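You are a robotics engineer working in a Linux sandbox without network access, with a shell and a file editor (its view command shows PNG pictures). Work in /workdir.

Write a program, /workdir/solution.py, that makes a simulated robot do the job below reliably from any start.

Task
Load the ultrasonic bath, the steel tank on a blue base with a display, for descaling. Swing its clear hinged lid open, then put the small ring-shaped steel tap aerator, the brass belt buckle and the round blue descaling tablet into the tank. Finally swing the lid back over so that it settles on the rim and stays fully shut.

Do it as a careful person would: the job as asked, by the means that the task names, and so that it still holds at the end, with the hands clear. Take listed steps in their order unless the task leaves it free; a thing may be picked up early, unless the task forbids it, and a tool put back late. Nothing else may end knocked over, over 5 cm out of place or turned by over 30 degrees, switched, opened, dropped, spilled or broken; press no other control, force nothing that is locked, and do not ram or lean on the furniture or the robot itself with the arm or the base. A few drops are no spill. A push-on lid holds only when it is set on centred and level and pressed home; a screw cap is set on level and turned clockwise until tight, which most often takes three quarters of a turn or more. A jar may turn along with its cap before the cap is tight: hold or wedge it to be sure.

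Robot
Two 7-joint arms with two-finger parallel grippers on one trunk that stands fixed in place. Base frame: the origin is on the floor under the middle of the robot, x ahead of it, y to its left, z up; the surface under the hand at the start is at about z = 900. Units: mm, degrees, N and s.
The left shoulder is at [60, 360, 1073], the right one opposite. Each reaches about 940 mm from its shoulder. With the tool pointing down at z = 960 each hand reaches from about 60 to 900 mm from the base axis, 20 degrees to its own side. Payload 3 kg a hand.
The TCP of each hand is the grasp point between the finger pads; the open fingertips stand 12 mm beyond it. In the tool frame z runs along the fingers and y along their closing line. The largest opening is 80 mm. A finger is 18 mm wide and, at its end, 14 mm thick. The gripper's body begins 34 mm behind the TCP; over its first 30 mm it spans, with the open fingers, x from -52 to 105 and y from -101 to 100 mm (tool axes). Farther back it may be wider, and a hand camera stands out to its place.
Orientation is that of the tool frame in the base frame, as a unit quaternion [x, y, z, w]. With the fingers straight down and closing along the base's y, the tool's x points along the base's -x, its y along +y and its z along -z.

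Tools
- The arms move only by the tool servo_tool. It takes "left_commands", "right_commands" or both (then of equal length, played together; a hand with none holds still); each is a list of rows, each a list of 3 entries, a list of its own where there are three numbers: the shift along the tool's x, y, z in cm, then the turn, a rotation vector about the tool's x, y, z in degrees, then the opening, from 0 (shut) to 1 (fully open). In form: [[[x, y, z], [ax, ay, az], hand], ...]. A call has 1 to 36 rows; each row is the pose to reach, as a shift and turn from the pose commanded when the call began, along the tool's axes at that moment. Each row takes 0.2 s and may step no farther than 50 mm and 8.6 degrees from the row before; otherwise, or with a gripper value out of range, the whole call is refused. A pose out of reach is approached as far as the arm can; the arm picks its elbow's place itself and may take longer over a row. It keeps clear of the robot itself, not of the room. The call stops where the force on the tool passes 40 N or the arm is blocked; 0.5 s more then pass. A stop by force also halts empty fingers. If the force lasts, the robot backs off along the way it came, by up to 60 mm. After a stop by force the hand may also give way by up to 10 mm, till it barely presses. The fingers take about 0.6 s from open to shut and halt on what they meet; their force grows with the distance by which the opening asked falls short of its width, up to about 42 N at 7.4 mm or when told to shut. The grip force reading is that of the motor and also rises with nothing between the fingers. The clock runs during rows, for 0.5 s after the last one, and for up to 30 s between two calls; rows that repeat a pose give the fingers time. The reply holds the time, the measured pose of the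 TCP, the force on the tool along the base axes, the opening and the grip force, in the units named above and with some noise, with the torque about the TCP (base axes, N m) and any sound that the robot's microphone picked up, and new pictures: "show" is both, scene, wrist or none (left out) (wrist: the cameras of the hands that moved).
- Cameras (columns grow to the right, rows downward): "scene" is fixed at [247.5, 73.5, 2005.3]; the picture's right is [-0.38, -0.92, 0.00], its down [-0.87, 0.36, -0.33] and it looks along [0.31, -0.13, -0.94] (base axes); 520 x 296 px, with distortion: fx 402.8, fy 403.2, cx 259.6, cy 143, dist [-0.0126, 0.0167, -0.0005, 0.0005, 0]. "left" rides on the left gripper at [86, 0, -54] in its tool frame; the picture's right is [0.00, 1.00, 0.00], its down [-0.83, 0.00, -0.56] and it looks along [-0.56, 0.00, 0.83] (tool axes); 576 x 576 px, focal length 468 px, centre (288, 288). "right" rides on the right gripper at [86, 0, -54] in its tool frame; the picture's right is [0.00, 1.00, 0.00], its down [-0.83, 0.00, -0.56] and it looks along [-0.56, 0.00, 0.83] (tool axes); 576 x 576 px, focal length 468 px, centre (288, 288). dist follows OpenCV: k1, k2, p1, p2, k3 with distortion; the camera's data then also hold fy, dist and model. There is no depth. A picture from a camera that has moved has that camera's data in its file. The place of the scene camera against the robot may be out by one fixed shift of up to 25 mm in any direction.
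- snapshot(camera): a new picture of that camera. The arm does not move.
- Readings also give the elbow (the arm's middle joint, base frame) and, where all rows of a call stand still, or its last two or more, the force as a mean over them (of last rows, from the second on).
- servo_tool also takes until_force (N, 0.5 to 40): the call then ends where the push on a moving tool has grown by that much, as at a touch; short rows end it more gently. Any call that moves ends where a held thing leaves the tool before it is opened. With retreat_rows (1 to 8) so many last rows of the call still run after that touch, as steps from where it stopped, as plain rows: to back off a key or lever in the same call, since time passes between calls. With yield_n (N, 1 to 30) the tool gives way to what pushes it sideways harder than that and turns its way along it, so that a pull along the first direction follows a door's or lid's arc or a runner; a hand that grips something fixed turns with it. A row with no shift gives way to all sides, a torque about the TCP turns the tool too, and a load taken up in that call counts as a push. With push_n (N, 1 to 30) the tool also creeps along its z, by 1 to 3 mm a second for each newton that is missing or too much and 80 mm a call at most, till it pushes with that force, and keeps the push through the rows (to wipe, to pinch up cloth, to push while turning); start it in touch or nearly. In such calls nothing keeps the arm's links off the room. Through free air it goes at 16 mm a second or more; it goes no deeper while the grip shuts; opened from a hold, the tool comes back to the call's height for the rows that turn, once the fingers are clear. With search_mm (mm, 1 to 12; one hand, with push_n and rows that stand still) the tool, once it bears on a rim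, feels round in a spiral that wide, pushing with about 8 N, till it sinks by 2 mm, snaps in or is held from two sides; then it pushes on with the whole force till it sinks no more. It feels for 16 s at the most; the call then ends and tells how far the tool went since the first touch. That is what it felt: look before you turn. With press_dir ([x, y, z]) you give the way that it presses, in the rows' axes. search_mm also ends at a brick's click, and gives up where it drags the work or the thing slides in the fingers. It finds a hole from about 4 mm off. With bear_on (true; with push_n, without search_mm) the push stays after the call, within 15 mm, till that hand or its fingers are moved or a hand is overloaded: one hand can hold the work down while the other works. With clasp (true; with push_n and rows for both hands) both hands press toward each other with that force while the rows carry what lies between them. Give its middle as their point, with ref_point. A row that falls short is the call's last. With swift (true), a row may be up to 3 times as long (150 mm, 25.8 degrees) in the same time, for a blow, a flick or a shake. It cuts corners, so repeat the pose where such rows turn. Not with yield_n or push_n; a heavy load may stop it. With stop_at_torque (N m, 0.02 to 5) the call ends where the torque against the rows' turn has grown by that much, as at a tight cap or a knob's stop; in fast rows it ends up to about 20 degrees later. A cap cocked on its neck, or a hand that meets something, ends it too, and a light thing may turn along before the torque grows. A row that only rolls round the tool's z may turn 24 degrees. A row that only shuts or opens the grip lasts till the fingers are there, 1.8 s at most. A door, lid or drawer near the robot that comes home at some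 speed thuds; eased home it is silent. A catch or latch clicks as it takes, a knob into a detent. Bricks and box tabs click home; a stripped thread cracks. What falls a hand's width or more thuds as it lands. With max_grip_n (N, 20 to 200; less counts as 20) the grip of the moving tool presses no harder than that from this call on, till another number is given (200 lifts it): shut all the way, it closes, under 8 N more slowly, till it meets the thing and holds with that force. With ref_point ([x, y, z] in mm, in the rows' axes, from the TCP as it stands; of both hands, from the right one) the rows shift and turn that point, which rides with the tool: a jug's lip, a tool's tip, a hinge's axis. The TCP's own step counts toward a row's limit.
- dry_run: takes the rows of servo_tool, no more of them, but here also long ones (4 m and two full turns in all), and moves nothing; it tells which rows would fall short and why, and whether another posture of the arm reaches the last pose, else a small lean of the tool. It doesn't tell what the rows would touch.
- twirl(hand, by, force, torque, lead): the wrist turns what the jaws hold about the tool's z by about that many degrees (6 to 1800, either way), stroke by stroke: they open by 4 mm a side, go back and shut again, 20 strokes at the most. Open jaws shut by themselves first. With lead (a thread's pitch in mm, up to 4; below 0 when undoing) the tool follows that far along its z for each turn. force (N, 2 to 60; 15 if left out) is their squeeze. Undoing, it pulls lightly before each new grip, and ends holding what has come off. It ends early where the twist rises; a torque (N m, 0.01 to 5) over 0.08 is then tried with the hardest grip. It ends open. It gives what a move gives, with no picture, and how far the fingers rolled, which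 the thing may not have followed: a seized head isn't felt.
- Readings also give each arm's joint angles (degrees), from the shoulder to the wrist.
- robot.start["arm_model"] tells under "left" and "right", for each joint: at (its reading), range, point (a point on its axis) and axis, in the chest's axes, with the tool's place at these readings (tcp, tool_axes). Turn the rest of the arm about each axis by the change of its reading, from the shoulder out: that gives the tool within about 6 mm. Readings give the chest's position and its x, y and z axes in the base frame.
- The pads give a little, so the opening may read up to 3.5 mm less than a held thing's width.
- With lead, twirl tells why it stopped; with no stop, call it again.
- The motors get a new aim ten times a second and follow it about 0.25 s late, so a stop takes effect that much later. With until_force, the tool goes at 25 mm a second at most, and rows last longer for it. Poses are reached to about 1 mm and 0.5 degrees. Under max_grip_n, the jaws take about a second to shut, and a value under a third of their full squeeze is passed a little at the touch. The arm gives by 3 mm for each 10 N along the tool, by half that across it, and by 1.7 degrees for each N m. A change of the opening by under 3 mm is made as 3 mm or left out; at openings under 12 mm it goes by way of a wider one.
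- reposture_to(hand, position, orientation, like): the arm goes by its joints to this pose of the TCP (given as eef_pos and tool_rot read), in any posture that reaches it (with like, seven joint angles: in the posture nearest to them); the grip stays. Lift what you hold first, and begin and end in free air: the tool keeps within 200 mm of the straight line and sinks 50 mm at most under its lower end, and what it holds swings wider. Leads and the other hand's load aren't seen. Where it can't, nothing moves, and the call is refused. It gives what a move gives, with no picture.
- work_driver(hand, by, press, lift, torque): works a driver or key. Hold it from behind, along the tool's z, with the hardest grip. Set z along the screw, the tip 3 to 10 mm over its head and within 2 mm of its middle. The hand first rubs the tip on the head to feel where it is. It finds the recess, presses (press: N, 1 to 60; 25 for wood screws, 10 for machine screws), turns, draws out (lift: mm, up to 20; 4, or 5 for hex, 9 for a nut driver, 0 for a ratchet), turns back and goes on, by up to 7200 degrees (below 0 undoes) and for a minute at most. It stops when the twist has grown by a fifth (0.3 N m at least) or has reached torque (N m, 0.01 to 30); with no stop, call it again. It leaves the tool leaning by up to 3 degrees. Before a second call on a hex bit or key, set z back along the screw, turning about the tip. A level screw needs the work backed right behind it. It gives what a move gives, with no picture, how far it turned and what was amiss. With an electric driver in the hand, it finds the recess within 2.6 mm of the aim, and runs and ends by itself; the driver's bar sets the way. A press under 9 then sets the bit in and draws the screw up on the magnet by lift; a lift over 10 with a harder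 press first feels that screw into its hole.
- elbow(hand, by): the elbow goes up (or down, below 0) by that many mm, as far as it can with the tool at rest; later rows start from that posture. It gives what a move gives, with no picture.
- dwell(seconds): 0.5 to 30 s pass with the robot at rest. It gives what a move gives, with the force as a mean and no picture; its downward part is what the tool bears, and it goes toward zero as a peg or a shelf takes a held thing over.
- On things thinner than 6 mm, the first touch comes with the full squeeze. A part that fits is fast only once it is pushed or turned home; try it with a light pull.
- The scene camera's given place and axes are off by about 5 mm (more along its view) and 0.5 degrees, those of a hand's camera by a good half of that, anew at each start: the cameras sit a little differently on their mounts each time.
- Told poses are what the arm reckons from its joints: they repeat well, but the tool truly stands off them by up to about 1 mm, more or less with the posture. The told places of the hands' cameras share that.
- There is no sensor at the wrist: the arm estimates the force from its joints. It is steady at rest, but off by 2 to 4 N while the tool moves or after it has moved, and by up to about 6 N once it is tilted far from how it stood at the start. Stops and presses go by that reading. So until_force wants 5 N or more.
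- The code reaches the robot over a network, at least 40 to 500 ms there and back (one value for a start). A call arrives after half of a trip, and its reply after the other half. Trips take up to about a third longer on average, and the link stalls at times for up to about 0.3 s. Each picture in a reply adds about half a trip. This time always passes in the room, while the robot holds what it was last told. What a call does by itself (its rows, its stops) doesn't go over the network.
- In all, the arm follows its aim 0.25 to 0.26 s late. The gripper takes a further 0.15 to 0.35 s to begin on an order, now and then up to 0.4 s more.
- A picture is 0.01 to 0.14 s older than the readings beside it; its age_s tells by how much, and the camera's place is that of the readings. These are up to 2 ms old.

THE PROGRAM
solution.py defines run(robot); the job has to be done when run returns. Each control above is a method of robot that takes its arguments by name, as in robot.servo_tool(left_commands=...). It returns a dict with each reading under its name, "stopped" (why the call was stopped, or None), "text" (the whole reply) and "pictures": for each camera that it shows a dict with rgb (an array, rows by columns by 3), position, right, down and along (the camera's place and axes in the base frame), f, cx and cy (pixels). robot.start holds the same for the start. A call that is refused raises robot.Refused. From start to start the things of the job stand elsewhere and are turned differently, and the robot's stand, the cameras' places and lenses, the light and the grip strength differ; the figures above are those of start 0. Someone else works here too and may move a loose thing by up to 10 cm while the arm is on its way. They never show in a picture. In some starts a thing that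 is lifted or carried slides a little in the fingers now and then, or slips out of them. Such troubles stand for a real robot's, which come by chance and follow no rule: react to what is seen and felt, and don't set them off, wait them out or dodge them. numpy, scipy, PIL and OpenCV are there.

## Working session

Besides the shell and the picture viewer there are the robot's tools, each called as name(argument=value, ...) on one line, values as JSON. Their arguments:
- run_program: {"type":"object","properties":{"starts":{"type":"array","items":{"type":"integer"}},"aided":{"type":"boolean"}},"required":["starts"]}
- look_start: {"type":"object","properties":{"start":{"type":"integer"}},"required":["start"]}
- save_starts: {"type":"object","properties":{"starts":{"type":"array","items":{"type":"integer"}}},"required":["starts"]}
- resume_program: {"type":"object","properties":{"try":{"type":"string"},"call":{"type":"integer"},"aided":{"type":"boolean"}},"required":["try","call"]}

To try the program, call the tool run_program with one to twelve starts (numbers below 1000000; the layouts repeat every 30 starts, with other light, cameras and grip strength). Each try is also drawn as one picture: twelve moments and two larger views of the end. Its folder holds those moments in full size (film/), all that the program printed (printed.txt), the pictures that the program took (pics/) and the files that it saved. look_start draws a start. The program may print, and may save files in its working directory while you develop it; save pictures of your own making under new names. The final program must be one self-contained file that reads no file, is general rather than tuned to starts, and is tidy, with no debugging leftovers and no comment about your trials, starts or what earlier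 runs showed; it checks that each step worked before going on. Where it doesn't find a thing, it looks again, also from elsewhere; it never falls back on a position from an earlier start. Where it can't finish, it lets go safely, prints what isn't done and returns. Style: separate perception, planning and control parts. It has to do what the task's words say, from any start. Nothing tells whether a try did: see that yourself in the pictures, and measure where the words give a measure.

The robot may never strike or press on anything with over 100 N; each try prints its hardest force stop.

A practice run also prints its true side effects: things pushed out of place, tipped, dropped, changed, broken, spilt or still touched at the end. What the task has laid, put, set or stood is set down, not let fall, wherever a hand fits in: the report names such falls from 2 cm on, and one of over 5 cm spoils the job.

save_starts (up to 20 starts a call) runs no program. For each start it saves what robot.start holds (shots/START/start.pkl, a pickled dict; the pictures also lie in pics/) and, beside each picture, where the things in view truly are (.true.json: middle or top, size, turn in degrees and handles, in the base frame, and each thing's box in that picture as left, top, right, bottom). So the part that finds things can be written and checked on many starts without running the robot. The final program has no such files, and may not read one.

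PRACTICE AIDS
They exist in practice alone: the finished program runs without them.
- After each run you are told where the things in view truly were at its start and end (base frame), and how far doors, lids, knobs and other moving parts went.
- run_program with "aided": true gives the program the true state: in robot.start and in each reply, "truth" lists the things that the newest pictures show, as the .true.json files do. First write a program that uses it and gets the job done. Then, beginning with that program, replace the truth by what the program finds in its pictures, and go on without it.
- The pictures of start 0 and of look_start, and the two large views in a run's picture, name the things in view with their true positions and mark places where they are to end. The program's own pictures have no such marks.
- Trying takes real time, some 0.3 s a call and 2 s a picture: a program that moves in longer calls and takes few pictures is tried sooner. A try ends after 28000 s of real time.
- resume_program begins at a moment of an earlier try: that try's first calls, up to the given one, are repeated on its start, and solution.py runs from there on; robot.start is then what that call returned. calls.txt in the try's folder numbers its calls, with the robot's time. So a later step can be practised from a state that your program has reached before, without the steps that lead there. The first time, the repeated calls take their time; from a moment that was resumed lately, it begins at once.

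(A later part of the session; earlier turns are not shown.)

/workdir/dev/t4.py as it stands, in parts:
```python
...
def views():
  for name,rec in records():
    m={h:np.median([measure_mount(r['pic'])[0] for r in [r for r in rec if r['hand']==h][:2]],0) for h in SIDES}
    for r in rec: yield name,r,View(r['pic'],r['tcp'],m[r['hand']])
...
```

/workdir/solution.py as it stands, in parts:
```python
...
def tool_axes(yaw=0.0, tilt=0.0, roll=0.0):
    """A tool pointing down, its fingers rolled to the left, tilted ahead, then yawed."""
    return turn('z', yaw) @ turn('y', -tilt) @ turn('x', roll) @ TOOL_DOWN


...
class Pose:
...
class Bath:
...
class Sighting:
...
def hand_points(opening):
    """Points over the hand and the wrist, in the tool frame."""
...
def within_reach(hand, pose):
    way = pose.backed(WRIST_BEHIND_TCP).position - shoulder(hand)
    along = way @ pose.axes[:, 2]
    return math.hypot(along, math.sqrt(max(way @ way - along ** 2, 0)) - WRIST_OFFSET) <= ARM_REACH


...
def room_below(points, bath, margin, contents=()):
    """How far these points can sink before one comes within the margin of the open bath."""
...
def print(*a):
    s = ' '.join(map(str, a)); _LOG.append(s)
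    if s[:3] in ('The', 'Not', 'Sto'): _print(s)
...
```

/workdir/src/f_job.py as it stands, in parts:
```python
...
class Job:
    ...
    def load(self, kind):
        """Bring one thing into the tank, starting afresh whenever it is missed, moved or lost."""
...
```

```bash
cd /workdir; cat src/e_ctrl.py src/f_job.py; cat dev/debug.py dev/build.sh
```

```text
# ======================================================================================
# Control
# ======================================================================================

MAX_ROWS, ROW_TURN = 36, 7.0


def subdivide(path, step):
    """The poses after the first along this path, at most one row's step and turn apart."""
    poses = []
    for a, b in zip(path, path[1:]):
        shift, swing = b.position - a.position, Rotation.from_matrix(a.axes.T @ b.axes).as_rotvec()
        count = max(1, math.ceil(np.linalg.norm(shift) / step), math.ceil(np.degrees(np.linalg.norm(swing)) / ROW_TURN))
        poses += [Pose(a.position + shift * share, a.axes @ Rotation.from_rotvec(swing * share).as_matrix())
                  for share in np.arange(1, count + 1) / count]
    return poses


class Arm:
    """One arm with its gripper and its camera."""

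    def __init__(self, robot, hand):
        self.robot, self.hand = robot, hand
        self.reading = robot.start
        self.opening = FULL_OPENING
        self.easy_posture = self.joints
        self.mounts = [measure_mount(robot.start['pictures'][hand])]

    @property
    def pose(self):
        return Pose(np.array(self.reading[f'{self.hand}_eef_pos'], float),
                    Rotation.from_quat(self.reading[f'{self.hand}_tool_rot']).as_matrix())

    @property
    def joints(self):
        return list(self.reading[f'{self.hand}_joint angles'])

    @property
    def width(self):
        return self.reading[f'{self.hand}_gripper_width']

    def rows(self, poses):
        here = self.pose
        return [[((pose.position - here.position) @ here.axes / 10).tolist(),
                 Rotation.from_matrix(here.axes.T @ pose.axes).as_rotvec(degrees=True).tolist(),
                 min(1.0, self.opening / FULL_OPENING)] for pose in poses]

    def servo(self, rows, **options):
        self.reading = self.robot.servo_tool(**{f'{self.hand}_commands': rows}, **options)

    def can_follow(self, *path):
        reply = self.robot.dry_run(**{f'{self.hand}_commands': self.rows(path)})
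        return f'{self.hand} hand would fall short' not in reply

    def move(self, *path, step=40.0, touch=None):
        """Follow the path, stopping at a push of touch newtons. True if the hand got to its end."""
        poses = subdivide([self.pose, *path], step)
        options = {} if touch is None else {'until_force': touch}
        for first in range(0, len(poses), MAX_ROWS - 1):
            part = poses[first:first + MAX_ROWS - 1]
            self.servo(self.rows(part + part[-1:]), **options)
            if self.reading['stopped'] or np.linalg.norm(self.pose.position - part[-1].position) > 6.0:
                return False
        return True

    def set_fingers(self, opening, **options):
        self.opening = opening
        self.servo([[[0, 0, 0], [0, 0, 0], min(1.0, opening / FULL_OPENING)]] * 3, **options)

    def grip(self, force):
        self.set_fingers(0.0, max_grip_n=force)

    def holds(self, width):
        return self.opening == 0.0 and abs(self.width - (width - 1.5)) < 6.0

    def look(self):
        picture = self.robot.snapshot(camera=self.hand)['pictures'][self.hand]
        if self.width > FULL_OPENING - 0.6 and len(self.mounts) < 4:
            self.mounts.append(measure_mount(picture))
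        return View(picture, self.pose.position, max(self.mounts, key=lambda fit: fit[1])[0])

    def park(self):
        """Go out of the other arm's way, and unwind the joints if they have drifted far round."""
        goal = parked(self.hand)
        if np.linalg.norm(self.pose.position - goal.position) < 20.0:
            return
        self.move(goal)
        if abs(self.joints[0] - self.easy_posture[0]) > 60.0:
            with contextlib.suppress(self.robot.Refused):
                self.reading = self.robot.reposture_to(
                    hand=self.hand, position=goal.position.tolist(),
                    orientation=Rotation.from_matrix(goal.axes).as_quat().tolist(), like=self.easy_posture)


# ======================================================================================
# The job
# ======================================================================================

ATTEMPTS = 6
LID_OPEN, LID_SHUT = 102.0, 0.0
LID_GRIP_N, THING_GRIP_N = 20.0, 30.0
LIGHT_TOUCH_N, BUMP_N = 6.0, 9.0


class Failure(Exception):
    """The job can't go on."""


class Slipped(Exception):
    """The carried thing has left the fingers."""


class Job:
    def __init__(self, robot):
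        self.arms = {hand: Arm(robot, hand) for hand in SIDES}
        self.bath = None
        self.overviews = []     # the latest pictures of the whole counter
        self.contents = {}      # what has been seen in the tank, by kind
        self.blocked = []       # grasps that met something on the way down

    # ---- Getting about

    def take(self, hand):
        """The arm to work with, once the other one is out of its way."""
        for other in self.arms.values():
            if other.hand != hand:
                other.park()
        return self.arms[hand]

    def look_from(self, arm, pose):
        arm.move(leaned_into_reach(arm.hand, pose))
        return arm.look()

    def way_out(self, arm):
        """The path straight up, back from the open lid, and round to pointing down."""
        above = arm.pose.at_height(max(TRAVEL_Z, arm.pose.position[2]))
        clear = short_of_lid(self.bath, above)
        return [above, clear, leaned_into_reach(arm.hand, Pose(clear.position, TOOL_DOWN))]

    def look_round(self):
        """New pictures of the counter from one place after another, for as long as they are asked for."""
        for hand, place, tilt in OVERVIEWS:
            view = self.look_from(self.take(hand), Pose(np.array(place, float), tool_axes(0.0, tilt)))
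            self.overviews = [view] + self.overviews[:2]
            yield view

    # ---- The bath and its lid

    def locate_bath(self):
        for view in self.look_round():
            self.bath = find_bath(view)
            if self.bath and any(self.bath_views(self.take(plan_lid(self.bath)[0]))):
                return
        raise Failure('the bath was not found')

    def bath_views(self, arm):
        """Pictures that show the bath, close ones first. Each brings its place up to date."""
        for pose in looks_at_bath(self.bath):
            view = self.look_from(arm, pose)
            bath = find_bath(view, self.bath)
            if bath:
                self.bath = bath
                yield view

    def swing_lid(self, target):
        def arrived(angle):
            return angle is not None and (angle < 1.5 if target == LID_SHUT else angle > target - 8.0)

        for _ in range(ATTEMPTS):
            arm = self.take(plan_lid(self.bath)[0])
            angles = (measure_lid(view, self.bath) for view in self.bath_views(arm))
            rough = next((angle for angle in angles if angle is not None), None)
            if rough is None:
                self.locate_bath()
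                continue
            tilt = plan_lid(self.bath)[1]
            angle = self.face_tab(arm, rough, tilt)
            if angle is not None and not arrived(angle):
                angle = self.face_tab(arm, self.move_tab(arm, angle, target, tilt), tilt)
            arm.move(leaned_into_reach(arm.hand, looks_at_bath(self.bath)[0]))
            if arrived(angle):
                return True
        return False

    def face_tab(self, arm, angle, tilt):
        """Stand off from where the tab is at this angle, and measure the angle from there."""
        arm.move(tab_pose(self.bath, angle, tilt).backed(90.0), step=25.0)
        return measure_lid(arm.look(), self.bath)

    def move_tab(self, arm, start, target, tilt):
        """Pinch the tab, lead it along its arc and let go. Returns the angle that the hand got to."""
        start = float(np.clip(start, LID_SHUT, LID_STOP))
        pinch = tab_pose(self.bath, start, tilt)
        if arm.move(pinch.backed(30.0), step=20.0) and arm.move(pinch, step=5.0, touch=BUMP_N):
            arm.grip(LID_GRIP_N)
        if arm.holds(TAB_WIDTH):
            opened = target != LID_SHUT and arm.move(*tab_arc(self.bath, start, target, tilt, 3.2))
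            if not opened and arm.holds(TAB_WIDTH):
                self.ease_lid_down(arm, tilt)
        arm.set_fingers(FULL_OPENING)
        return float(np.clip(self.bath.lid_angle(arm.pose.position), LID_SHUT, LID_STOP))

    def ease_lid_down(self, arm, tilt):
        """Lower the held lid, slowly at the last, until the rim is felt to take it."""
        angle = self.bath.lid_angle(arm.pose.position)
        slow_from = min(angle, 7.0)
        if arm.move(*tab_arc(self.bath, angle, slow_from, tilt, 3.2)):
            arm.move(*tab_arc(self.bath, slow_from, LID_SHUT - 1.5, tilt, 0.7), touch=LIGHT_TOUCH_N)

    # ---- The things

    def guesses(self, kind, near):
        """Places where the thing may be: where it last was, then whatever wider looks show."""
        if near is not None:
            yield near
        known = [s for view in self.overviews for s in find_on_counter(view, kind) if s.score > GOOD_MATCH]
        if known:
            yield max(known, key=lambda s: s.score).place
        for view in self.look_round():
            yield from (s.place for s in find_on_counter(view, kind)[:2] if s.score > GOOD_MATCH)

    def locate(self, kind, near, rank):
        """The arm that is to fetch the thing, its close picture of it and the sighting; or None."""
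        for guess in self.guesses(kind, near):
            for _ in range(3):
                arm = self.take(hands_by_nearness(guess, self.bath.origin)[rank])
                view = self.look_from(arm, look_at_thing(self.bath, guess))
                found = [s for s in find_on_counter(view, kind, guess) if s.score > GOOD_MATCH]
                if not found:
                    break
                if np.linalg.norm(found[0].place - guess) < 40.0:
                    if found[0].score > SURE_MATCH:
                        return arm, view, found[0]
                    break
                guess = found[0].place
        return None

    def pick(self, arm, thing, grasp):
        """Go down onto the thing and grip it. Returns its points in the tool frame, or None."""
        kind, above = thing.kind, grasp.at_height(TRAVEL_Z)
        arm.opening = kind.width + GRIP_PLAY
        if not (arm.move(short_of_lid(self.bath, above)) and arm.move(above, grasp.at_height(HOVER_Z), touch=BUMP_N)):
            self.blocked.append(grasp)
            return None
        again = next((s for s in find_on_counter(arm.look(), kind, thing.place) if still_there(thing, s)), None)
        if again is None:
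            return None
        grasp = Pose(grasp.position + again.place - thing.place, grasp.axes)
        touch_z = grasp.position[2] - kind.tip_gap
        if arm.move(grasp.at_height(HOVER_Z - 10.0), grasp.at_height(touch_z + 8.0), touch=LIGHT_TOUCH_N):
            arm.move(grasp.at_height(touch_z - 5.0), step=2.5, touch=LIGHT_TOUCH_N)
        if arm.pose.position[2] > touch_z + 4.5:
            self.blocked.append(grasp)
            return None
        if kind.tip_gap:
            arm.move(grasp.at_height(arm.pose.position[2] + kind.tip_gap))
        arm.grip(THING_GRIP_N)
        if arm.holds(kind.width):
            return load_points(again, arm.pose)
        arm.set_fingers(kind.width + GRIP_PLAY)
        return None

    def carry(self, arm, kind, *path, **options):
        arrived = arm.move(*path, **options)
        if not arrived:
            arm.grip(THING_GRIP_N)
        if not arm.holds(kind.width):
            raise Slipped
        return arrived

    def put_in_tank(self, arm, kind, load):
        """Lower the held thing into the tank and let go of it there. False if no way in was found."""
        rim = COUNTER_Z + TANK_RIM
        self.carry(arm, kind, *self.way_out(arm), step=25.0)
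        for attempt in range(3):
            self.carry(arm, kind, leaned_into_reach(arm.hand, looks_at_bath(self.bath)[0]), step=25.0)
            if not any(self.bath_views(arm)):
                return False
            deposits = plan_deposits(arm.hand, kind, load, self.bath, list(self.contents.values()))
            deposit = next((p for p in deposits[10 * attempt::4][:15] if arm.can_follow(p.at_height(TRAVEL_Z), p)), None)
            if deposit is None:
                return False
            if (self.carry(arm, kind, deposit.at_height(TRAVEL_Z), deposit.at_height(rim + 50.0), step=25.0)
                    and self.carry(arm, kind, deposit.at_height(deposit.position[2] + 10.0), touch=BUMP_N)):
                self.carry(arm, kind, deposit.at_height(deposit.position[2] - 3.0), step=2.5, touch=LIGHT_TOUCH_N)
            if arm.pose.position[2] < rim - 25.0:
                arm.set_fingers(arm.width + RELEASE_PLAY + 1.5)
                arm.move(arm.pose.at_height(rim + 30.0), step=10.0)
                return True
            self.carry(arm, kind, arm.pose.at_height(TRAVEL_Z), step=25.0)
        return False

    def put_back(self, arm, kind, grasp):
        above = grasp.at_height(TRAVEL_Z)
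        self.carry(arm, kind, *self.way_out(arm), short_of_lid(self.bath, above), above, step=25.0)
        self.carry(arm, kind, grasp.backed(-3.0), step=4.0, touch=LIGHT_TOUCH_N)
        arm.set_fingers(kind.width + GRIP_PLAY)

    def withdraw(self, arm):
        above, *rest = self.way_out(arm)
        arm.move(above, step=25.0)
        arm.opening = FULL_OPENING
        arm.move(*rest)

    def seen_in_tank(self, arm, kind):
        """Look into the tank from one side, then from the other, and note where things lie."""
        for side in (SIDES[arm.hand], -SIDES[arm.hand]):
            view = self.look_from(arm, look_into_tank(self.bath, side))
            self.withdraw(arm)
            for other in {kind, *self.contents}:
                sighting = find_in_tank(view, other, self.bath)
                if sighting:
                    self.contents[other] = sighting
            if kind in self.contents:
                return True
        return False

    def load(self, kind):
        """Bring one thing into the tank, starting afresh whenever it is missed, moved or lost."""
        near, rank = None, 0
        for _ in range(ATTEMPTS):
            found = self.locate(kind, near, rank)
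            if found is None:
                break
            arm, view, thing = found
            near = thing.place
            grasps = [g for g in plan_grasps(arm.hand, thing, self.bath, Clutter(view, thing))
                      if not any(alike(g, other) for other in self.blocked)]
            grasp = next((g for g in grasps[:15] if arm.can_follow(g.at_height(TRAVEL_Z), g)), None)
            if grasp is None:
                rank = 1 - rank
                continue
            load = self.pick(arm, thing, grasp)
            try:
                if load is not None and not self.put_in_tank(arm, kind, load):
                    self.put_back(arm, kind, grasp)
                    rank = 1 - rank
            except Slipped:
                print(f'The {kind.name} slipped out of the fingers.')
                near = at_height(arm.pose.position, COUNTER_Z)
            by_the_tank = np.linalg.norm(self.bath.to_own(arm.pose.position)[:2]) < 150.0
            self.withdraw(arm)
            if load is not None and by_the_tank and self.seen_in_tank(arm, kind):
                return True
        return self.seen_in_tank(self.take(plan_lid(self.bath)[0]), kind)

    # ---- The whole

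    def work(self, undone):
        """Do the steps in their order, striking each from the list once it has been seen to be done."""
        self.locate_bath()
        if not self.swing_lid(LID_OPEN):
            raise Failure('the lid would not open')
        undone.remove('open the lid')
        for kind in KINDS:
            if self.load(kind):
                undone.remove(f'put in the {kind.name}')
        if self.swing_lid(LID_SHUT):
            undone.remove('shut the lid')

    def stand_clear(self):
        for arm in self.arms.values():
            if arm.opening < FULL_OPENING:
                arm.set_fingers(min(FULL_OPENING, arm.width + RELEASE_PLAY))
                self.withdraw(arm)
            arm.park()


def run(robot):
    undone = ['open the lid', *(f'put in the {kind.name}' for kind in KINDS), 'shut the lid']
    job = Job(robot)
    try:
        job.work(undone)
    except (Failure, robot.Refused) as reason:
        print(f'Stopped: {reason}.')
    with contextlib.suppress(robot.Refused):
        job.stand_clear()
    print(f'Not done: {", ".join(undone)}.' if undone else 'The bath is loaded and its lid is shut.')


# ---------------- debugging tail
import pickle as _pk, time as _time, inspect as _ins
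np.set_printoptions(precision=1, suppress=True, linewidth=220)
_LOG = []; _print = print
def print(*a):
    s = ' '.join(map(str, a)); _LOG.append(s)
    if s[:3] in ('The', 'Not', 'Sto'): _print(s)
_T = {}; _VIEWS = []; _clock = [0]
_N = {'tap aerator': 'tap aerator', 'belt buckle': 'brass belt buckle', 'descaling tablet': 'descaling tablet'}
def _eul(R):
    y, t, r = Rotation.from_matrix(R @ TOOL_DOWN).as_euler('ZYX', degrees=True); return np.array([y, -t, r]).round()
def _note(r):
    for t in r.get('truth') or []: _T[t['name']] = t
def _who():
    return '<'.join(f.function for f in _ins.stack(0)[2:7] if not f.function.startswith(('_', '<')) and f.function not in ('move', 'servo', 'work', 'run'))
_servo = Arm.servo
def _s(self, rows, **o):
    _servo(self, rows, **o); r = self.reading; h = self.hand; _note(r); _clock[0] = r['time_s']
    extra = [l for l in r['text'].split('\n') if not l.startswith(('left_', 'right_', 'chest', 'time_s', 'left joints', 'right joints', 'truth'))]
    print(f"  t{r['time_s']:.0f} {h[0]} {_who()} n{len(rows)} {self.pose.position} {_eul(self.pose.axes)} F{r[h+'_contact_force']} w{self.width} q{np.round(self.joints).astype(int)} el{r[h+'_elbow'][2]:.0f} {str(extra)[:230] if extra else ''}")
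Arm.servo = _s
_look = Arm.look
def _l(self):
    snap = self.robot.snapshot
    class R:
        def snapshot(s, **k):
            r = snap(**k); _note(r); s.r = r; return r
    real, self.robot = self.robot, R()
    v = _look(self); pic = self.robot.r['pictures'][self.hand]; self.robot = real
    _VIEWS.append(dict(tag=_who(), hand=self.hand, pic=pic, tcp=self.pose.position, mount=max(self.mounts, key=lambda f: f[1])[0], truth=dict(_T), t=_clock[0]))
    print(f'  view {len(_VIEWS)-1}')
    return v
Arm.look = _l
_cf = Arm.can_follow
def _c(self, *p):
    ok = _cf(self, *p); print('  dry', ok, p[-1].position, _eul(p[-1].axes)); return ok
Arm.can_follow = _c
def _wrap(name, show):
    f = globals()[name]
    def g(*a, **k):
        t0 = _time.process_time(); r = f(*a, **k); print(f'{name} ({_time.process_time()-t0:.1f}s):', show(r, *a)); return r
    globals()[name] = g
def _sg(s): return s and f'{s.place} yaw{s.yaw:.0f} {s.score:.2f}'
def _tr(kind):
    t = _T.get(_N[kind.name]); return t and (t['centre'], t['yaw'], t['tilt'])
_wrap('find_bath', lambda r, *a: (r and np.array([r.x, r.y, r.yaw]), _T.get('ultrasonic bath lid', {}).get('pivot')))
_wrap('measure_lid', lambda r, *a: (r, _T.get('ultrasonic bath lid', {}).get('now')))
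_wrap('find_on_counter', lambda r, v, k, *a: (k.name, [_sg(s) for s in r[:2]], _tr(k)))
_wrap('find_in_tank', lambda r, v, k, *a: (k.name, _sg(r), _tr(k)))
_wrap('plan_grasps', lambda r, *a: (len(r), [_eul(p.axes) for p in r[:3]]))
_wrap('plan_deposits', lambda r, *a: len(r))
_run = run
def run(robot):
    _note(robot.start)
    try: _run(robot)
    finally: _pk.dump(_VIEWS, open('views.pkl', 'wb')); open('log.txt', 'w').write('\n'.join(_LOG))
#!/bin/bash
cd /workdir; cat src/[a-f]_*.py > solution.py; [ "$1" = debug ] && cat dev/debug.py >> solution.py; python -m pyflakes solution.py 2>/dev/null; python -c "import solution" ; wc -l solution.py
```

```bash
cd /workdir; cat src/b_perc1.py src/c_perc2.py; cat dev/sum.py dev/vw.py; ls runs | tail -20
```

```text
# ======================================================================================
# Perception
# ======================================================================================

LIKELY_MATCH, GOOD_MATCH, SURE_MATCH = 0.35, 0.5, 0.6


class View:
    """A hand camera's picture with the camera's place, corrected by its measured mount."""

    def __init__(self, picture, tcp, mount):
        self.rgb = np.ascontiguousarray(picture['rgb'], np.uint8)
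        self.focal = float(picture['f'])
        self.centre = np.array([picture['cx'], picture['cy']]) - 0.5
        told = np.array([picture['right'], picture['down'], picture['along']], float)
        tool = told.T @ CAMERA_AXES
        self.origin = np.asarray(tcp) + tool @ CAMERA_PLACE + mount[:3] @ told
        self.axes = turn('z', mount[3]) @ told
        self.log = np.log(self.rgb.astype(np.float32) + 8.0)
        self.gray = np.log(self.rgb.astype(np.float32).mean(-1) + 8.0)
        self.clear = np.zeros(self.gray.shape, np.float32)
        self.clear[2:-2, 2:-2] = 1.0
        self.clear[400:, :150] = self.clear[400:, -150:] = 0.0

    def project(self, points):
        local = (np.asarray(points, float) - self.origin) @ self.axes.T
        return self.centre + self.focal * local[..., :2] / np.maximum(local[..., 2:], 1.0)

    def read(self, image, points):
        return sample(image, self.project(points))

    def sees(self, points):
        return self.read(self.clear, points) > 0.99


class Plan:
    """A level grid of points at one height, for looking at a picture as if from above."""

    def __init__(self, low, high, z, step):
        self.low, self.step = np.array(low, float), step
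        xs, ys = (np.arange(low[k], high[k], step) for k in range(2))
        self.points = grid(xs, ys, [z]).reshape(len(xs), len(ys), 3)

    def place(self, row, column):
        return self.low + self.step * np.array([row, column])

    def pixels(self, points):
        return (points[..., :2] - self.low)[..., ::-1] / self.step


def sample(image, pixels):
    """The image's values at these pixels, of any array shape; zero outside the picture."""
    flat = np.clip(pixels.reshape(-1, 2), -9, 9999).astype(np.float32)
    padded = np.pad(flat, ((0, -len(flat) % 1024), (0, 0))).reshape(-1, 1024, 2)
    values = cv2.remap(image, padded, None, cv2.INTER_LINEAR)
    return values.reshape(-1, *image.shape[2:])[:len(flat)].reshape(pixels.shape[:-1] + image.shape[2:])


def gradient(image, sigma):
    smooth = cv2.GaussianBlur(image, (0, 0), sigma)
    return np.stack([cv2.Sobel(smooth, cv2.CV_32F, 1, 0), cv2.Sobel(smooth, cv2.CV_32F, 0, 1)], -1) / 8


def climb(score, start, steps, rounds=4):
    """Maximise score (of an array of parameter rows) on ever finer grids round start."""
    best, steps = np.array(start, float), np.array(steps, float)
    offsets = grid(*[(-1, 0, 1)] * len(best))
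    for _ in range(rounds):
        for _ in range(6):
            trials = best + offsets * steps
            values = score(trials)
            best = trials[np.argmax(values)]
            if not offsets[np.argmax(values)].any():
                break
        steps = steps / 2
    return best, float(values.max())


def measure_mount(picture):
    """The camera's offset on the hand (shift along its axes, roll), from the open pads' outline.

    Returns the offset and how well the outline fits, from 0 to 1."""
    gray = np.log(picture['rgb'].astype(np.float32).mean(-1) + 8.0)
    centre = np.array([picture['cx'], picture['cy']]) - 0.5
    points, normals = [], []
    for side in (1, -1):
        on_pad, along = outline_points((PAD_OUTLINE * [1, side, 1] - CAMERA_PLACE) @ CAMERA_AXES.T, 1.0)
        way = along[:, :2] * on_pad[:, 2:] - on_pad[:, :2] * along[:, 2:]
        points.append(on_pad)
        normals.append(side * way[:, ::-1] * [-1, 1] / np.linalg.norm(way, axis=1, keepdims=True))
    points, normals = np.vstack(points), np.vstack(normals)

    def scorer(sigma):
        slope = gradient(gray, sigma)

        def score(mounts):
            local = points - mounts[:, None, :3]
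            flat = (local[..., 0] + 1j * local[..., 1]) / local[..., 2] * np.exp(1j * np.radians(mounts[:, 3:]))
            pixels = centre + picture['f'] * np.stack([flat.real, flat.imag], -1)
            return np.tanh((sample(slope, pixels) * normals).sum(-1) * sigma / 0.2).mean(-1)
        return score

    shifts = np.arange(-9.0, 9.1, 1.0)
    trials = grid(shifts, shifts, np.arange(-8.0, 8.1, 2.0), [0.0])
    rough, _ = climb(scorer(3.0), trials[np.argmax(scorer(3.0)(trials))], (0.5, 0.5, 1.0, 0.4), 2)
    return climb(scorer(1.2), rough, (0.2, 0.2, 0.4, 0.2), 3)


def panel_pattern(x, y):
    """The brightness of the bath's control panel from above: two keys and a lit display."""
    x, y = np.abs(x - PANEL_X), np.abs(y)
    value = np.zeros(x.shape, np.float32)
    value[(x < 10) & (y < 25)] = -0.7
    value[(x < 8) & (y < 19)] = 0.7
    value[(x < 10) & (np.abs(y - 70) < 12)] = 1.0
    return value, ((x < 15) & (y < 96)).astype(np.float32)


def find_bath(view, near=None):
    """The bath's place, from its control panel; None where that isn't seen."""
    if near is None:
        plan, yaws = Plan((300, -600), (1050, 600), COUNTER_Z + PANEL_Z, 3.0), np.arange(-40, 41, 5.0)
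    else:
        middle = near.to_base((PANEL_X, 0, 0))[:2]
        plan, yaws = Plan(middle - 220, middle + 220, COUNTER_Z + PANEL_Z, 3.0), near.yaw + np.arange(-20, 21, 5.0)
    top = view.read(cv2.GaussianBlur(view.gray, (0, 0), 1.0), plan.points)
    blue = view.read(view.log[..., 2] - view.log[..., 0], plan.points)
    seen = view.sees(plan.points)
    best, guess = -1.0, None
    for yaw in yaws:
        half = np.abs(turn('z', yaw)[:2, :2]) @ (15, 96) // plan.step + 1
        offsets = grid(*[np.arange(-h, h + 1) * plan.step for h in half], [0.0]) @ turn('z', yaw)
        value, mask = (a.reshape((2 * half + 1).astype(int)) for a in panel_pattern(offsets[:, 0] + PANEL_X, offsets[:, 1]))
        value, mask = (value - value[mask > 0].mean()) * mask, mask / mask.sum()
        spread = cv2.filter2D(top * top, -1, mask) - cv2.filter2D(top, -1, mask) ** 2
        match = cv2.filter2D(top, -1, value * mask) / np.sqrt((np.maximum(spread, 0) + 0.02) * (value ** 2 * mask).sum())
        match[(cv2.filter2D(seen.astype(np.float32), -1, mask) < 0.97) | (cv2.filter2D(blue, -1, mask) < 0)] = -1
        if match.max() > best:
            best, guess = match.max(), (*plan.place(*np.unravel_index(match.argmax(), match.shape)), yaw)
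    return fit_panel(view, guess) if best > 0.45 else None


def fit_panel(view, guess):
    """Refine the panel's middle and yaw by the outlines of its keys and of its display."""
    points, normals = [], []
    for middle, half, sign in ((70, 11.5, 1), (-70, 11.5, 1), (0, 25, -1)):
        box = np.array([(-1, -1, 0), (1, -1, 0), (1, 1, 0), (-1, 1, 0)]) * (9.7, half, 0)
        edge, along = outline_points(box, 1.5)
        inward = np.cross(UP, along)
        height = 44.0 + 4.0 * (sign > 0) * (inward[:, 0] < 0.5)
        points.append(edge + (0, middle, 0) + np.outer(height, UP))
        normals.append(sign * inward)
    points, normals = np.vstack(points), np.vstack(normals)

    def scorer(sigma):
        slope = gradient(view.gray, sigma)

        def score(poses):
            turns = turn('z', poses[:, 2:]).transpose(0, 2, 1)
            placed = points @ turns + at_height(poses, COUNTER_Z)[:, None]
            pixels = view.project(placed)
            across = view.project(placed + normals @ turns) - pixels
            across /= np.linalg.norm(across, axis=-1, keepdims=True)
            return np.tanh((sample(slope, pixels) * across).sum(-1) * sigma / 0.3).mean(-1)
        return score

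    trials = guess + grid(np.arange(-6, 6.1, 1.5), np.arange(-4.5, 4.6, 1.5), np.arange(-7.5, 7.6, 1.5))
    rough, _ = climb(scorer(2.0), trials[np.argmax(scorer(2.0)(trials))], (1.0, 1.0, 1.0), 2)
    (x, y, yaw), _ = climb(scorer(1.0), rough, (0.5, 0.5, 0.5))
    middle = np.array([x, y, 0]) - turn('z', yaw) @ (PANEL_X, 0, 0)
    return Bath(float(middle[0]), float(middle[1]), float(yaw))



def measure_lid(view, bath):
    """The lid's angle, from the outline of its dark tab; None where the tab isn't seen."""
    red = cv2.GaussianBlur(view.log[..., 0], (0, 0), 1.0)
    angles, scores = np.arange(-3.0, LID_STOP + 4.0, 0.25), []
    for angle in angles:
        corners = bath.on_lid(TAB_CORNERS, angle)
        hull = cv2.convexHull(view.project(corners).clip(-300, 900).astype(np.float32))[:, 0]
        if len(hull) < 3 or not view.sees(corners.mean(0)):
            scores.append(0.0)
            continue
        edge, along = outline_points(hull, 4.0)
        outward = along[:, ::-1] * [1, -1] * view.focal / np.linalg.norm(corners.mean(0) - view.origin)
        reach = np.array([1.0, 2.0, 3.5])[:, None, None] * outward
        contrast = (sample(red, edge + reach) - sample(red, edge - reach)) * sample(view.clear, edge + reach)
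        scores.append(np.tanh(contrast / 0.25).mean())
    return float(angles[np.argmax(scores)]) if max(scores) > SURE_MATCH else None


def edge_field(view, plan, blur):
    """Each plan point's edge as a vector at twice its angle, of length near 1 where it is distinct."""
    colours = view.read(view.log, plan.points)
    gray = colours.mean(-1)
    slopes = [gradient(c, 0.8) for c in [gray] + [2.0 * (colours[..., k] - gray) for k in range(3)]]
    doubled = sum(np.dstack([s[..., 1] ** 2 - s[..., 0] ** 2, 2 * s[..., 0] * s[..., 1]]) for s in slopes)
    energy = sum((s ** 2).sum(-1) for s in slopes)
    doubled, energy = (cv2.GaussianBlur(a, (0, 0), blur) for a in (doubled, energy))
    seen = cv2.erode(view.sees(plan.points).astype(np.uint8), np.ones((7, 7)))
    return doubled * (seen / (energy + 0.025 ** 2))[..., None]


def doubled_normals(along):
    """What the edge field holds on lines that run in these directions."""
    x, y = along[..., 0], along[..., 1]
    return np.stack([y * y - x * x, -2 * x * y], -1)


def correlate_lines(edges, kind, yaw):
    """How well the edges fit the kind's lines on average, with the thing at each plan point."""
    points, along = (np.vstack(parts) @ turn('z', yaw)[:2, :2].T for parts in zip(*kind.lines))
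    half = int(np.abs(points).max()) + 2
    kernel = np.zeros((2 * half + 1, 2 * half + 1, 2), np.float32)
    np.add.at(kernel, tuple((np.round(points).astype(int) + half).T), doubled_normals(along) / len(points))
    return sum(cv2.filter2D(edges[..., k], -1, kernel[..., k]) for k in range(2))


def fit_lines(edges, plan, kind, guess):
    """Refine a place and yaw. The score, up to 1, is high only where every line is there."""
    def score(poses):
        turns = turn('z', poses[:, 2:])[:, :2, :2].transpose(0, 2, 1)
        fits = [(sample(edges, plan.pixels(points @ turns + poses[:, None, :2]))
                 * doubled_normals(along @ turns)).sum(-1).mean(-1) for points, along in kind.lines]
        return (np.mean(fits, 0) + np.min(fits, 0)) / 2
    return climb(score, guess, (1.0, 1.0, 2.0 if len(kind.yaws) > 1 else 0.0), 2)


def match_shape(view, kind, low, high, z):
    """The places in this range, on a surface at height z, that may show the kind; best first."""
    plan = Plan(low, high, z + kind.lines_z, 1.0)
    edges = edge_field(view, plan, kind.line_blur)
    fits = np.array([correlate_lines(edges, kind, yaw) for yaw in kind.yaws])
    best = fits.max(0)
    found = []
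    for row, column in np.argwhere((best == cv2.dilate(best, np.ones((25, 25)))) & (best > LIKELY_MATCH)):
        guess = (*plan.place(row, column), kind.yaws[fits[:, row, column].argmax()])
        (x, y, yaw), score = fit_lines(edges, plan, kind, guess)
        found.append(Sighting(kind, np.array([x, y, z]), yaw, score))
    return sorted((s for s in found if s.score > LIKELY_MATCH and has_its_colour(view, s)), key=lambda s: -s.score)


def warmth(view, points):
    """How much redder than blue the picture is at these points."""
    colours = view.read(view.log, points)
    return colours[..., 0] - colours[..., 2]


def has_its_colour(view, sighting):
    middle = sighting.to_base(circle(8.0), sighting.kind.lines_z)
    return not sighting.kind.blue or np.median(warmth(view, middle)) < -0.08


def lies_in_the_open(view, sighting):
    """Whether the light, warm colour of wood or cloth surrounds it."""
    ring = sighting.to_base(circle(sighting.kind.radius + 12))
    light = view.read(view.gray, ring) > np.percentile(view.gray, 75) - 0.8
    return (light & (warmth(view, ring) > 0.15)).mean() > 0.45


def find_on_counter(view, kind, near=None):
    low, high = ((180, -620), (1050, 620)) if near is None else (near[:2] - 170, near[:2] + 170)
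    return [s for s in match_shape(view, kind, low, high, COUNTER_Z) if lies_in_the_open(view, s)]


def find_in_tank(view, kind, bath):
    middle = bath.origin[:2]
    found = match_shape(view, kind, middle - 130, middle + 130, COUNTER_Z + TANK_FLOOR)
    inside = (s for s in found if (np.abs(bath.to_own(s.place)[:2]) < np.subtract(TANK_INSIDE, 6)).all())
    return next((s for s in inside if s.score > GOOD_MATCH), None)


def still_there(before, after):
    """Whether two sightings show the same thing in the same place."""
    turned = abs((after.yaw - before.yaw + 45) % 90 - 45)
    return after.score > GOOD_MATCH and np.linalg.norm(after.place - before.place) < 6.0 and turned < 8.0


class Clutter:
    """Where the counter round a thing is not bare wood."""

    def __init__(self, view, thing):
        self.plan = Plan(thing.place[:2] - 170, thing.place[:2] + 170, COUNTER_Z, 1.0)
        red, green, blue = view.read(cv2.GaussianBlur(view.log, (0, 0), 1.5), self.plan.points).transpose(2, 0, 1)
        wood = (np.abs(red - green - 0.18) < 0.13) & (np.abs(green - blue - 0.25) < 0.2)
        edgy = np.linalg.norm(edge_field(view, self.plan, 1.5), axis=-1) > 0.75
        taken = ((edgy | ~wood) & view.sees(self.plan.points)).astype(np.uint8)
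        foot, top = (thing.to_base(thing.kind.footprint, z) for z in (0.0, thing.kind.height))
        behind = view.origin + (top - view.origin) * (COUNTER_Z - view.origin[2]) / (top[0, 2] - view.origin[2])
        own = cv2.convexHull(self.plan.pixels(np.vstack([foot, behind])).astype(np.int32))
        cv2.fillConvexPoly(taken, own, 0)
        cv2.polylines(taken, [own], True, 0, 11)
        self.taken = cv2.GaussianBlur(taken.astype(np.float32), (0, 0), 3.0)

    def under(self, points):
        return sample(self.taken, self.plan.pixels(points))
import sys,re,glob
# brief view of logs: events that are out of the ordinary
for d in sorted(glob.glob(f'runs/{sys.argv[1]}_start*'),key=lambda s:int(s.split('start')[1])):
    try: L=open(d+'/log.txt').read().split('\n')
    except FileNotFoundError: print(d,'no log'); continue
    print('==',d,len(L),'lines',sum(l.startswith('  view') for l in L),'views')
    for i,l in enumerate(L):
        odd=('heard' in l or 'left the tool' in l or 'out of reach' in l or 'blocked' in l or 'dry False' in l or l.startswith(('The ','Not','Sto')) and 'is loaded' not in l
             or ('stopped' in l and not re.search(r' (pick\S* n[67] |carry<put_in_tank\S* n7 |ease_lid)',l)) or (l.startswith('find_in_tank') and 'None, ' in l) or ('plan_grasps' in l and '(0, ' in l))
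        if odd: print('  ',i,re.sub(r' q\[[^]]*\] el\d+','',l)[:250])
import sys,pickle,cv2,numpy as np
# vw.py cols size run:idx,idx ...
cols,size=int(sys.argv[1]),int(sys.argv[2]); ims=[]
for a in sys.argv[3:]:
    run,idx=a.split(':'); V=pickle.load(open(f'runs/{run}/views.pkl','rb'))
    for i in idx.split(','):
        im=cv2.resize(np.ascontiguousarray(V[int(i)]['pic']['rgb'][::-1,::-1,::-1]),(size,size),interpolation=cv2.INTER_AREA)
        cv2.putText(im,f'{run} {i}',(3,size-6),0,.45,(0,0,255)); ims.append(im)
while len(ims)%cols: ims.append(np.zeros_like(ims[0]))
cv2.imwrite('view/m.jpg',np.vstack([np.hstack(ims[i:i+cols]) for i in range(0,len(ims),cols)]),[1,90])
004_start0
005_start0
006_start1
006_start10
006_start2
006_start3
006_start4
006_start5
006_start6
006_start7
006_start8
006_start9
007_start0
007_start5
008_start0
008_start1
009_start10
009_start14
009_start4
009_start5
```

```bash
cd /workdir; grep -n "plan_grasps\|find_on_counter\|find_bath" runs/009_start5/log.txt | cut -c1-220 | head -40; cat > dev/t9.py <<'E'
import sys; sys.path.insert(0,'.')
import solution as S, numpy as np, itertools
bath=S.Bath(800,-20,0)
for yaw in (133,-46):
  thing=S.Sighting(S.BUCKLE,np.array([604,9,900.]),yaw,1)
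  kind=thing.kind
  shape=S.hand_points(kind.width+S.GRIP_PLAY)
  position = thing.place + (S.TIP_BEYOND_TCP + kind.tip_gap) * S.UP
  for y in yaw+np.arange(-360,271,90):
    if abs(y)>135: continue
    for t in (0,-10,10,-20,20):
        p=S.Pose(position,S.tool_axes(y,t)); pts=position+shape@p.axes.T
        print(y,t,S.within_reach('left',p),S.within_reach('right',p),round(S.room_below(pts,bath,7),1), round((pts[:,2].min()-900),1))
  break
E
python dev/t9.py
```

```text
4:find_bath (0.6s): (None, [876.0, -20.0, 1046.0])
8:find_bath (0.7s): (None, [876.0, -20.0, 1046.0])
11:find_bath (0.7s): (array([799.7, -21.2,   0.1]), [876.0, -20.0, 1046.0])
15:find_bath (0.1s): (array([799.8, -20.8,  -0.4]), [876.0, -20.0, 1046.0])
18:find_bath (0.1s): (array([800.2, -20.7,  -0.4]), [876.0, -20.0, 1046.0])
32:find_on_counter (0.5s): ('tap aerator', ['[586.  91. 900.] yaw0 0.92', '[590.    4.5 900. ] yaw0 0.37'], ([585.0, 92.0, 908.0], 170.0, 0))
33:find_on_counter (0.5s): ('tap aerator', ['[586.   89.5 900. ] yaw0 0.82'], ([585.0, 92.0, 908.0], 170.0, 0))
34:find_on_counter (0.5s): ('tap aerator', ['[588.   92.5 900. ] yaw0 0.93'], ([585.0, 92.0, 908.0], 170.0, 0))
38:find_on_counter (0.1s): ('tap aerator', ['[586.   91.5 900. ] yaw0 0.82', '[686.5  68.  900. ] yaw0 0.38'], ([585.0, 92.0, 908.0], 170.0, 0))
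39:plan_grasps (0.1s): (52, [array([ 0., -0.,  0.]), array([15., -0.,  0.]), array([30., -0.,  0.])])
44:find_on_counter (0.1s): ('tap aerator', ['[586.  92. 900.] yaw0 0.85', '[588.  13. 900.] yaw0 0.38'], ([585.0, 92.0, 908.0], 170.0, 0))
53:find_bath (0.1s): (array([800.6, -22.4,  -1. ]), [877.0, -21.0, 1046.0])
77:find_on_counter (2.1s): ('belt buckle', ['[605.5   8.5 900. ] yaw133 0.72'], ([604.0, 9.0, 904.0], -46.0, 0))
78:find_on_counter (2.0s): ('belt buckle', ['[604.5  10.  900. ] yaw136 0.66'], ([604.0, 9.0, 904.0], -46.0, 0))
79:find_on_counter (2.1s): ('belt buckle', ['[606.5  10.  900. ] yaw133 0.73', '[ 685.5 -446.5  900. ] yaw100 0.55'], ([604.0, 9.0, 904.0], -46.0, 0))
83:find_on_counter (0.4s): ('belt buckle', ['[605.5  10.5 900. ] yaw131 0.72'], ([604.0, 9.0, 904.0], -46.0, 0))
84:plan_grasps (0.0s): (0, [])
88:find_on_counter (0.4s): ('belt buckle', ['[606.   8. 900.] yaw135 0.70'], ([604.0, 9.0, 904.0], -46.0, 0))
89:plan_grasps (0.0s): (0, [])
93:find_on_counter (0.4s): ('belt buckle', ['[605.5  10.5 900. ] yaw131 0.72'], ([604.0, 9.0, 904.0], -46.0, 0))
94:plan_grasps (0.0s): (0, [])
98:find_on_counter (0.4s): ('belt buckle', ['[606.   8. 900.] yaw134 0.71'], ([604.0, 9.0, 904.0], -46.0, 0))
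99:plan_grasps (0.0s): (0, [])
103:find_on_counter (0.4s): ('belt buckle', ['[605.5   8.5 900. ] yaw135 0.73'], ([604.0, 9.0, 904.0], -46.0, 0))
104:plan_grasps (0.0s): (0, [])
108:find_on_counter (0.4s): ('belt buckle', ['[605.5   8.5 900. ] yaw134 0.71'], ([604.0, 9.0, 904.0], -46.0, 0))
109:plan_grasps (0.0s): (0, [])
123:find_on_counter (0.6s): ('descaling tablet', [], ([533.0, -333.0, 908.0], 86.0, 0))
124:find_on_counter (0.4s): ('descaling tablet', [], ([533.0, -333.0, 908.0], 86.0, 0))
125:find_on_counter (0.5s): ('descaling tablet', ['[ 532.5 -333.5  900. ] yaw0 0.94', '[ 634.5 -443.5  900. ] yaw0 0.53'], ([533.0, -333.0, 908.0], 86.0, 0))
128:find_on_counter (0.1s): ('descaling tablet', ['[ 533.5 -333.5  900. ] yaw0 0.93', '[ 640.5 -442.   900. ] yaw0 0.45'], ([533.0, -333.0, 908.0], 86.0, 0))
129:plan_grasps (0.2s): (85, [array([ 0., -0.,  0.]), array([-15.,  -0.,   0.]), array([15., -0.,  0.])])
134:find_on_counter (0.1s): ('descaling tablet', ['[ 533. -333.  900.] yaw0 0.93'], ([533.0, -333.0, 908.0], 86.0, 0))
143:find_bath (0.1s): (array([800.6, -21.4,  -0.6]), [877.0, -21.0, 1046.0])
165:find_bath (0.1s): (array([801. , -21.4,  -0.6]), [877.0, -21.0, 1046.0])
169:find_bath (0.1s): (array([801. , -21.6,  -0.6]), [877.0, -21.0, 1046.0])
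-47 0 True True -11.0 0.0
-47 -10 True True -15.3 -0.9
-47 10 True True -9.9 -0.9
-47 -20 True True -20.6 -1.3
-47 20 True True -7.7 -1.3
43 0 True True -11.0 0.0
43 -10 True True -15.3 -0.9
43 10 True True -8.8 -0.9
43 -20 True True -20.6 -1.3
43 20 True True -5.5 -1.3
133 0 True True -11.0 0.0
133 -10 True True -9.9 -0.9
133 10 True True -15.3 -0.9
133 -20 True True -7.7 -1.3
133 20 True True -26.9 -1.3
```

```bash
cd /workdir; for s in 5 10 4; do echo == $s; grep -n "move_tab\|ease_lid\|measure_lid" runs/009_start$s/log.txt | sed 's/ q\[[^]]*\] el[0-9]*//' | cut -c1-260; done; sed -n 1,400p runs/009_start14/log.txt | grep -n -B6 -A6 "left the tool" | sed 's/ q\[[^]]*\] el[0-9]*//' | cut -c1-260
```

```text
== 5
19:measure_lid (0.1s): (0.25, -0.0)
22:measure_lid (0.2s): (0.25, -0.0)
23:  t28 r move_tab<swing_lid n5 [ 689.6  -20.1 1064.7] [-0. 45. -0.] F[-1.8, 2.5, 0.7] w80.1 
24:  t30 r move_tab<swing_lid n7 [ 709.6  -19.7 1043. ] [-0. 45. -0.] F[-1.9, 1.1, 2.0] w80.1 
25:  t32 r set_fingers<grip<move_tab<swing_lid n3 [ 709.7  -20.1 1043.3] [-0. 45.  0.] F[-1.2, 0.8, 2.1] w60.0 
26:  t40 r move_tab<swing_lid n34 [ 906.1  -21.5 1208.7] [-0. 74.  0.] F[-3.4, 1.8, 3.7] w59.8 
27:  t42 r set_fingers<move_tab<swing_lid n3 [ 906.2  -20.6 1207.5] [-1. 74.  1.] F[-0.9, 1.7, 1.7] w79.9 
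30:measure_lid (0.3s): (101.5, 102.1)
166:measure_lid (0.1s): (None, 102.1)
170:measure_lid (0.2s): (107.0, 102.1)
173:measure_lid (0.4s): (101.75, 102.1)
174:  t258 r move_tab<swing_lid n4 [ 876.5  -22.7 1217.4] [-1. 74. -0.] F[-2.8, 1.4, 2.1] w80.1 
175:  t260 r move_tab<swing_lid n8 [ 906.3  -22.8 1208.4] [-0. 74. -1.] F[-1.8, 3.8, 1.4] w80.1 
176:  t263 r set_fingers<grip<move_tab<swing_lid n3 [ 906.2  -22.2 1208.6] [-1. 74.  1.] F[-1.1, 3.7, 2.5] w59.8 
177:  t270 r ease_lid_down<move_tab<swing_lid n32 [ 711.7  -21.3 1062.9] [-0. 47.  0.] F[-3.8, 2.0, 2.3] w59.8 
178:  t273 r ease_lid_down<move_tab<swing_lid n15 [ 711.5  -20.9 1044.1] [-0. 45. -0.] F[-0.7, 0.8, 1.7] w60.0 ['heard: thud', "stopped in row 14 (right hand): the force on the tool changed by as much as was asked; the commanded pose now lies on the row's line
179:  t275 r set_fingers<move_tab<swing_lid n3 [ 711.6  -20.8 1044.2] [-0. 45. -0.] F[-0.3, 1.1, 0.5] w80.1 
182:measure_lid (0.2s): (0.25, -0.0)
== 10
11:measure_lid (0.1s): (0.25, -0.0)
14:measure_lid (0.3s): (0.25, -0.0)
15:  t16 r move_tab<swing_lid n5 [ 588.9  -20.5 1065.3] [ 0. 45.  0.] F[-1.0, 2.0, -2.2] w80.0 
16:  t18 r move_tab<swing_lid n8 [ 609.9  -19.8 1043.1] [ 0. 45.  0.] F[-1.4, 0.5, -1.3] w80.0 
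17:  t21 r set_fingers<grip<move_tab<swing_lid n3 [ 609.8  -19.8 1043.2] [ 1. 45. -1.] F[0.0, 2.0, -1.5] w60.1 
18:  t28 r move_tab<swing_lid n34 [ 804.5  -18.5 1209.8] [ 1. 50. -0.] F[-2.1, 1.2, 1.3] w60.1 
19:  t30 r set_fingers<move_tab<swing_lid n3 [ 805.8  -18.6 1208.6] [ 0. 50.  0.] F[-1.6, 2.1, -1.2] w80.0 
22:measure_lid (0.2s): (102.25, 101.3)
140:measure_lid (0.1s): (None, 101.4)
144:measure_lid (0.2s): (105.5, 101.4)
147:measure_lid (0.2s): (102.5, 101.4)
148:  t244 r move_tab<swing_lid n4 [ 784.1  -16.8 1227.9] [ 1. 50.  0.] F[1.7, 3.2, -1.8] w79.6 
149:  t246 r move_tab<swing_lid n7 [ 806.7  -16.9 1208.8] [ 1. 50.  0.] F[0.6, 2.6, -1.2] w79.6 
150:  t249 r set_fingers<grip<move_tab<swing_lid n3 [ 806.9  -17.2 1209. ] [ 2. 50. -1.] F[0.6, 2.0, -1.4] w60.1 
151:  t256 r ease_lid_down<move_tab<swing_lid n32 [ 610.7  -18.8 1063.8] [ 1. 46. -0.] F[1.1, 2.0, -0.2] w60.1 
152:  t258 r ease_lid_down<move_tab<swing_lid n15 [ 610.1  -19.6 1063.6] [ 1. 45. -0.] F[0.6, 1.5, -2.0] w60.1 ["stopped in row 3 (right hand): the force on the tool changed by as much as was asked; the commanded pose now lies on the row's line, as far along a
153:  t259 r set_fingers<move_tab<swing_lid n3 [ 610.   -20.7 1063.2] [ 1. 45.  0.] F[-1.0, 0.7, -2.5] w80.0 ['heard: thud']
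156:measure_lid (0.3s): (-0.5, -0.0)
== 4
15:measure_lid (0.1s): (0.25, -0.0)
18:measure_lid (0.2s): (0.0, -0.0)
19:  t21 l move_tab<swing_lid n4 [ 588.6   80.6 1064.2] [-0. 45. -0.] F[0.7, -1.8, -2.0] w80.0 
20:  t23 l move_tab<swing_lid n8 [ 609.7   79.6 1042.8] [-0. 45. -0.] F[1.3, -1.0, -0.8] w80.0 
21:  t25 l set_fingers<grip<move_tab<swing_lid n3 [ 609.8   80.2 1042.9] [-0. 45.  0.] F[0.7, 2.2, -0.9] w60.1 
22:  t33 l move_tab<swing_lid n34 [ 804.9   77.6 1209.5] [-1. 49.  0.] F[0.5, -0.3, 1.9] w59.8 
23:  t34 l set_fingers<move_tab<swing_lid n3 [ 804.9   77.5 1208.4] [-0. 50. -0.] F[2.2, -2.8, -2.2] w80.0 
26:measure_lid (0.2s): (101.5, 101.3)
138:measure_lid (0.1s): (None, 101.6)
142:measure_lid (0.2s): (103.75, 101.6)
145:measure_lid (0.2s): (102.5, 101.6)
146:  t244 l move_tab<swing_lid n4 [ 783.    76.2 1228.4] [-1. 50.  0.] F[2.1, -1.4, -2.6] w80.0 
147:  t246 l move_tab<swing_lid n8 [ 805.4   77.4 1208.7] [-1. 50.  0.] F[-0.4, -2.8, -1.6] w80.0 
148:  t248 l set_fingers<grip<move_tab<swing_lid n3 [ 805.7   77.5 1208.6] [-0. 50.  0.] F[-0.2, -2.5, -0.8] w59.8 
149:  t256 l ease_lid_down<move_tab<swing_lid n32 [ 609.4   78.2 1062.9] [-1. 46.  0.] F[0.1, -0.5, 0.8] w60.1 
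150:  t259 l ease_lid_down<move_tab<swing_lid n15 [ 608.9   78.4 1043.3] [-1. 45.  0.] F[2.1, -1.5, -0.3] w60.1 ["stopped in row 15 (left hand): the force on the tool changed by as much as was asked; the commanded pose now lies on the row's line, as far along 
151:  t261 l set_fingers<move_tab<swing_lid n3 [ 608.9   78.4 1043.3] [-1. 45.  0.] F[2.4, -1.2, -0.8] w80.0 
154:measure_lid (0.2s): (0.0, -0.0)
84-  view 13
85-find_bath (0.1s): (array([751.8,  29.3,  -0.6]), [827.0, 29.0, 1046.0])
86-plan_deposits (1.3s): 372
87-  dry True [735.3 -12.5 982. ] [ -1.  -0. -21.]
88-  t133 l carry<put_in_tank<load n9 [ 735.8  -12.4 1086.3] [ -0.   0. -21.] F[-1.2, 0.8, 0.1] w44.2 
89-  t137 l carry<put_in_tank<load n4 [735.5 -12.5 991.3] [ -0.   0. -21.] F[-0.6, 1.1, 1.3] w44.2 
90:  t139 l carry<put_in_tank<load n6 [735.1 -12.9 982.6] [ -0.   0. -21.] F[-0.6, 1.1, 1.6] w26.7 ['stopped in row 4 (left hand): the held thing left the tool; the commanded pose is now the measured one']
91-  t140 l set_fingers<grip<carry<put_in_tank<load n3 [735.1 -12.9 982.6] [ -0.   0. -21.] F[-0.6, 1.1, 1.7] w0.0 
92-The belt buckle slipped out of the fingers.
93-  t142 l withdraw<load n7 [ 734.7  -12.3 1119.9] [ -0.   0. -21.] F[-0.7, 1.2, 0.6] w0.0 
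94-  t144 l withdraw<load n7 [ 682.2  -12.7 1120.3] [ 0.  0. -0.] F[-0.8, 1.0, -0.4] w79.9 
95-  t147 l look_from<seen_in_tank<load n14 [ 701.7   41.5 1135.6] [-86.  -0.  -0.] F[-0.9, 0.0, -0.7] w79.9 
96-  view 14
```

```bash
cd /workdir; cat > dev/held.py <<'E'
import sys,pickle,glob,numpy as np
np.set_printoptions(precision=1,suppress=True)
for d in sorted(glob.glob(f'runs/{sys.argv[1]}_start*')):
    try: V=pickle.load(open(d+'/views.pkl','rb'))
    except Exception: continue
    out=[]
    for i,v in enumerate(V):
        if 'put_in_tank' in v['tag']:
            for n in ('tap aerator','brass belt buckle','descaling tablet'):
                t=v['truth'].get(n)
                if t and np.linalg.norm(np.array(t['centre'])-v['tcp'])<40: out.append(f"{i}:{n[-6:]} {np.array(t['centre'])-v['tcp']} t{t['tilt']}")
    print(d[5:],' | '.join(out))
E
python dev/held.py 009; python dev/held.py 007; cat shots/0/pics/*scene*.true.json | python -c "
import sys,json
d=json.load(sys.stdin)
for t in (d if isinstance(d,list) else d.get('things',d)):
    if 'buckle' in t['name'] or 'aer' in t['name'] or 'tablet' in t['name']: print(t)"
```

```text
009_start10 9:erator [-1.  -0.4 -9. ] t0 | 13:buckle [ 2.5  0.  -8.3] t0 | 17:tablet [ 0.1  0.  -8.4] t1
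009_start14 9:erator [-0.6 -0.1 -8.8] t0 | 13:buckle [-2.1 -0.1 -9.6] t10 | 17:tablet [-0.8  0.  -8.8] t0
009_start4 8:erator [-1.5 -0.2 -8.2] t1 | 12:buckle [ 0.6 -0.5 -8.1] t0 | 16:tablet [-1.   0.2 -8.6] t0
009_start5 9:erator [-0.5 -0.1 -7.2] t1 | 21:tablet [  0.4  -0.6 -14.9] t0
007_start0 7:erator [ 0.2  0.3 -7.7] t1 | 16:buckle [ 2.4  0.3 -9.9] t175 | 22:tablet [ 0.5 -0.8 -7.9] t1
007_start5 
{'name': 'tap aerator', 'centre': [782.0, 240.0, 908.0], 'size': [24.0, 24.0, 16.0], 'yaw': 102.0, 'tilt': 0, 'foot_top_z': [900.0, 916.0], 'box': [134, 120, 143, 130]}
{'name': 'brass belt buckle', 'centre': [561.0, 100.0, 904.0], 'size': [50.0, 53.0, 11.0], 'yaw': -70.0, 'tilt': 0, 'foot_top_z': [899.0, 909.0], 'box': [199, 167, 220, 188]}
{'name': 'descaling tablet', 'centre': [415.0, -225.0, 908.0], 'size': [38.0, 37.0, 16.0], 'yaw': 170.0, 'tilt': 0, 'foot_top_z': [900.0, 916.0], 'box': [329, 173, 343, 188]}
```

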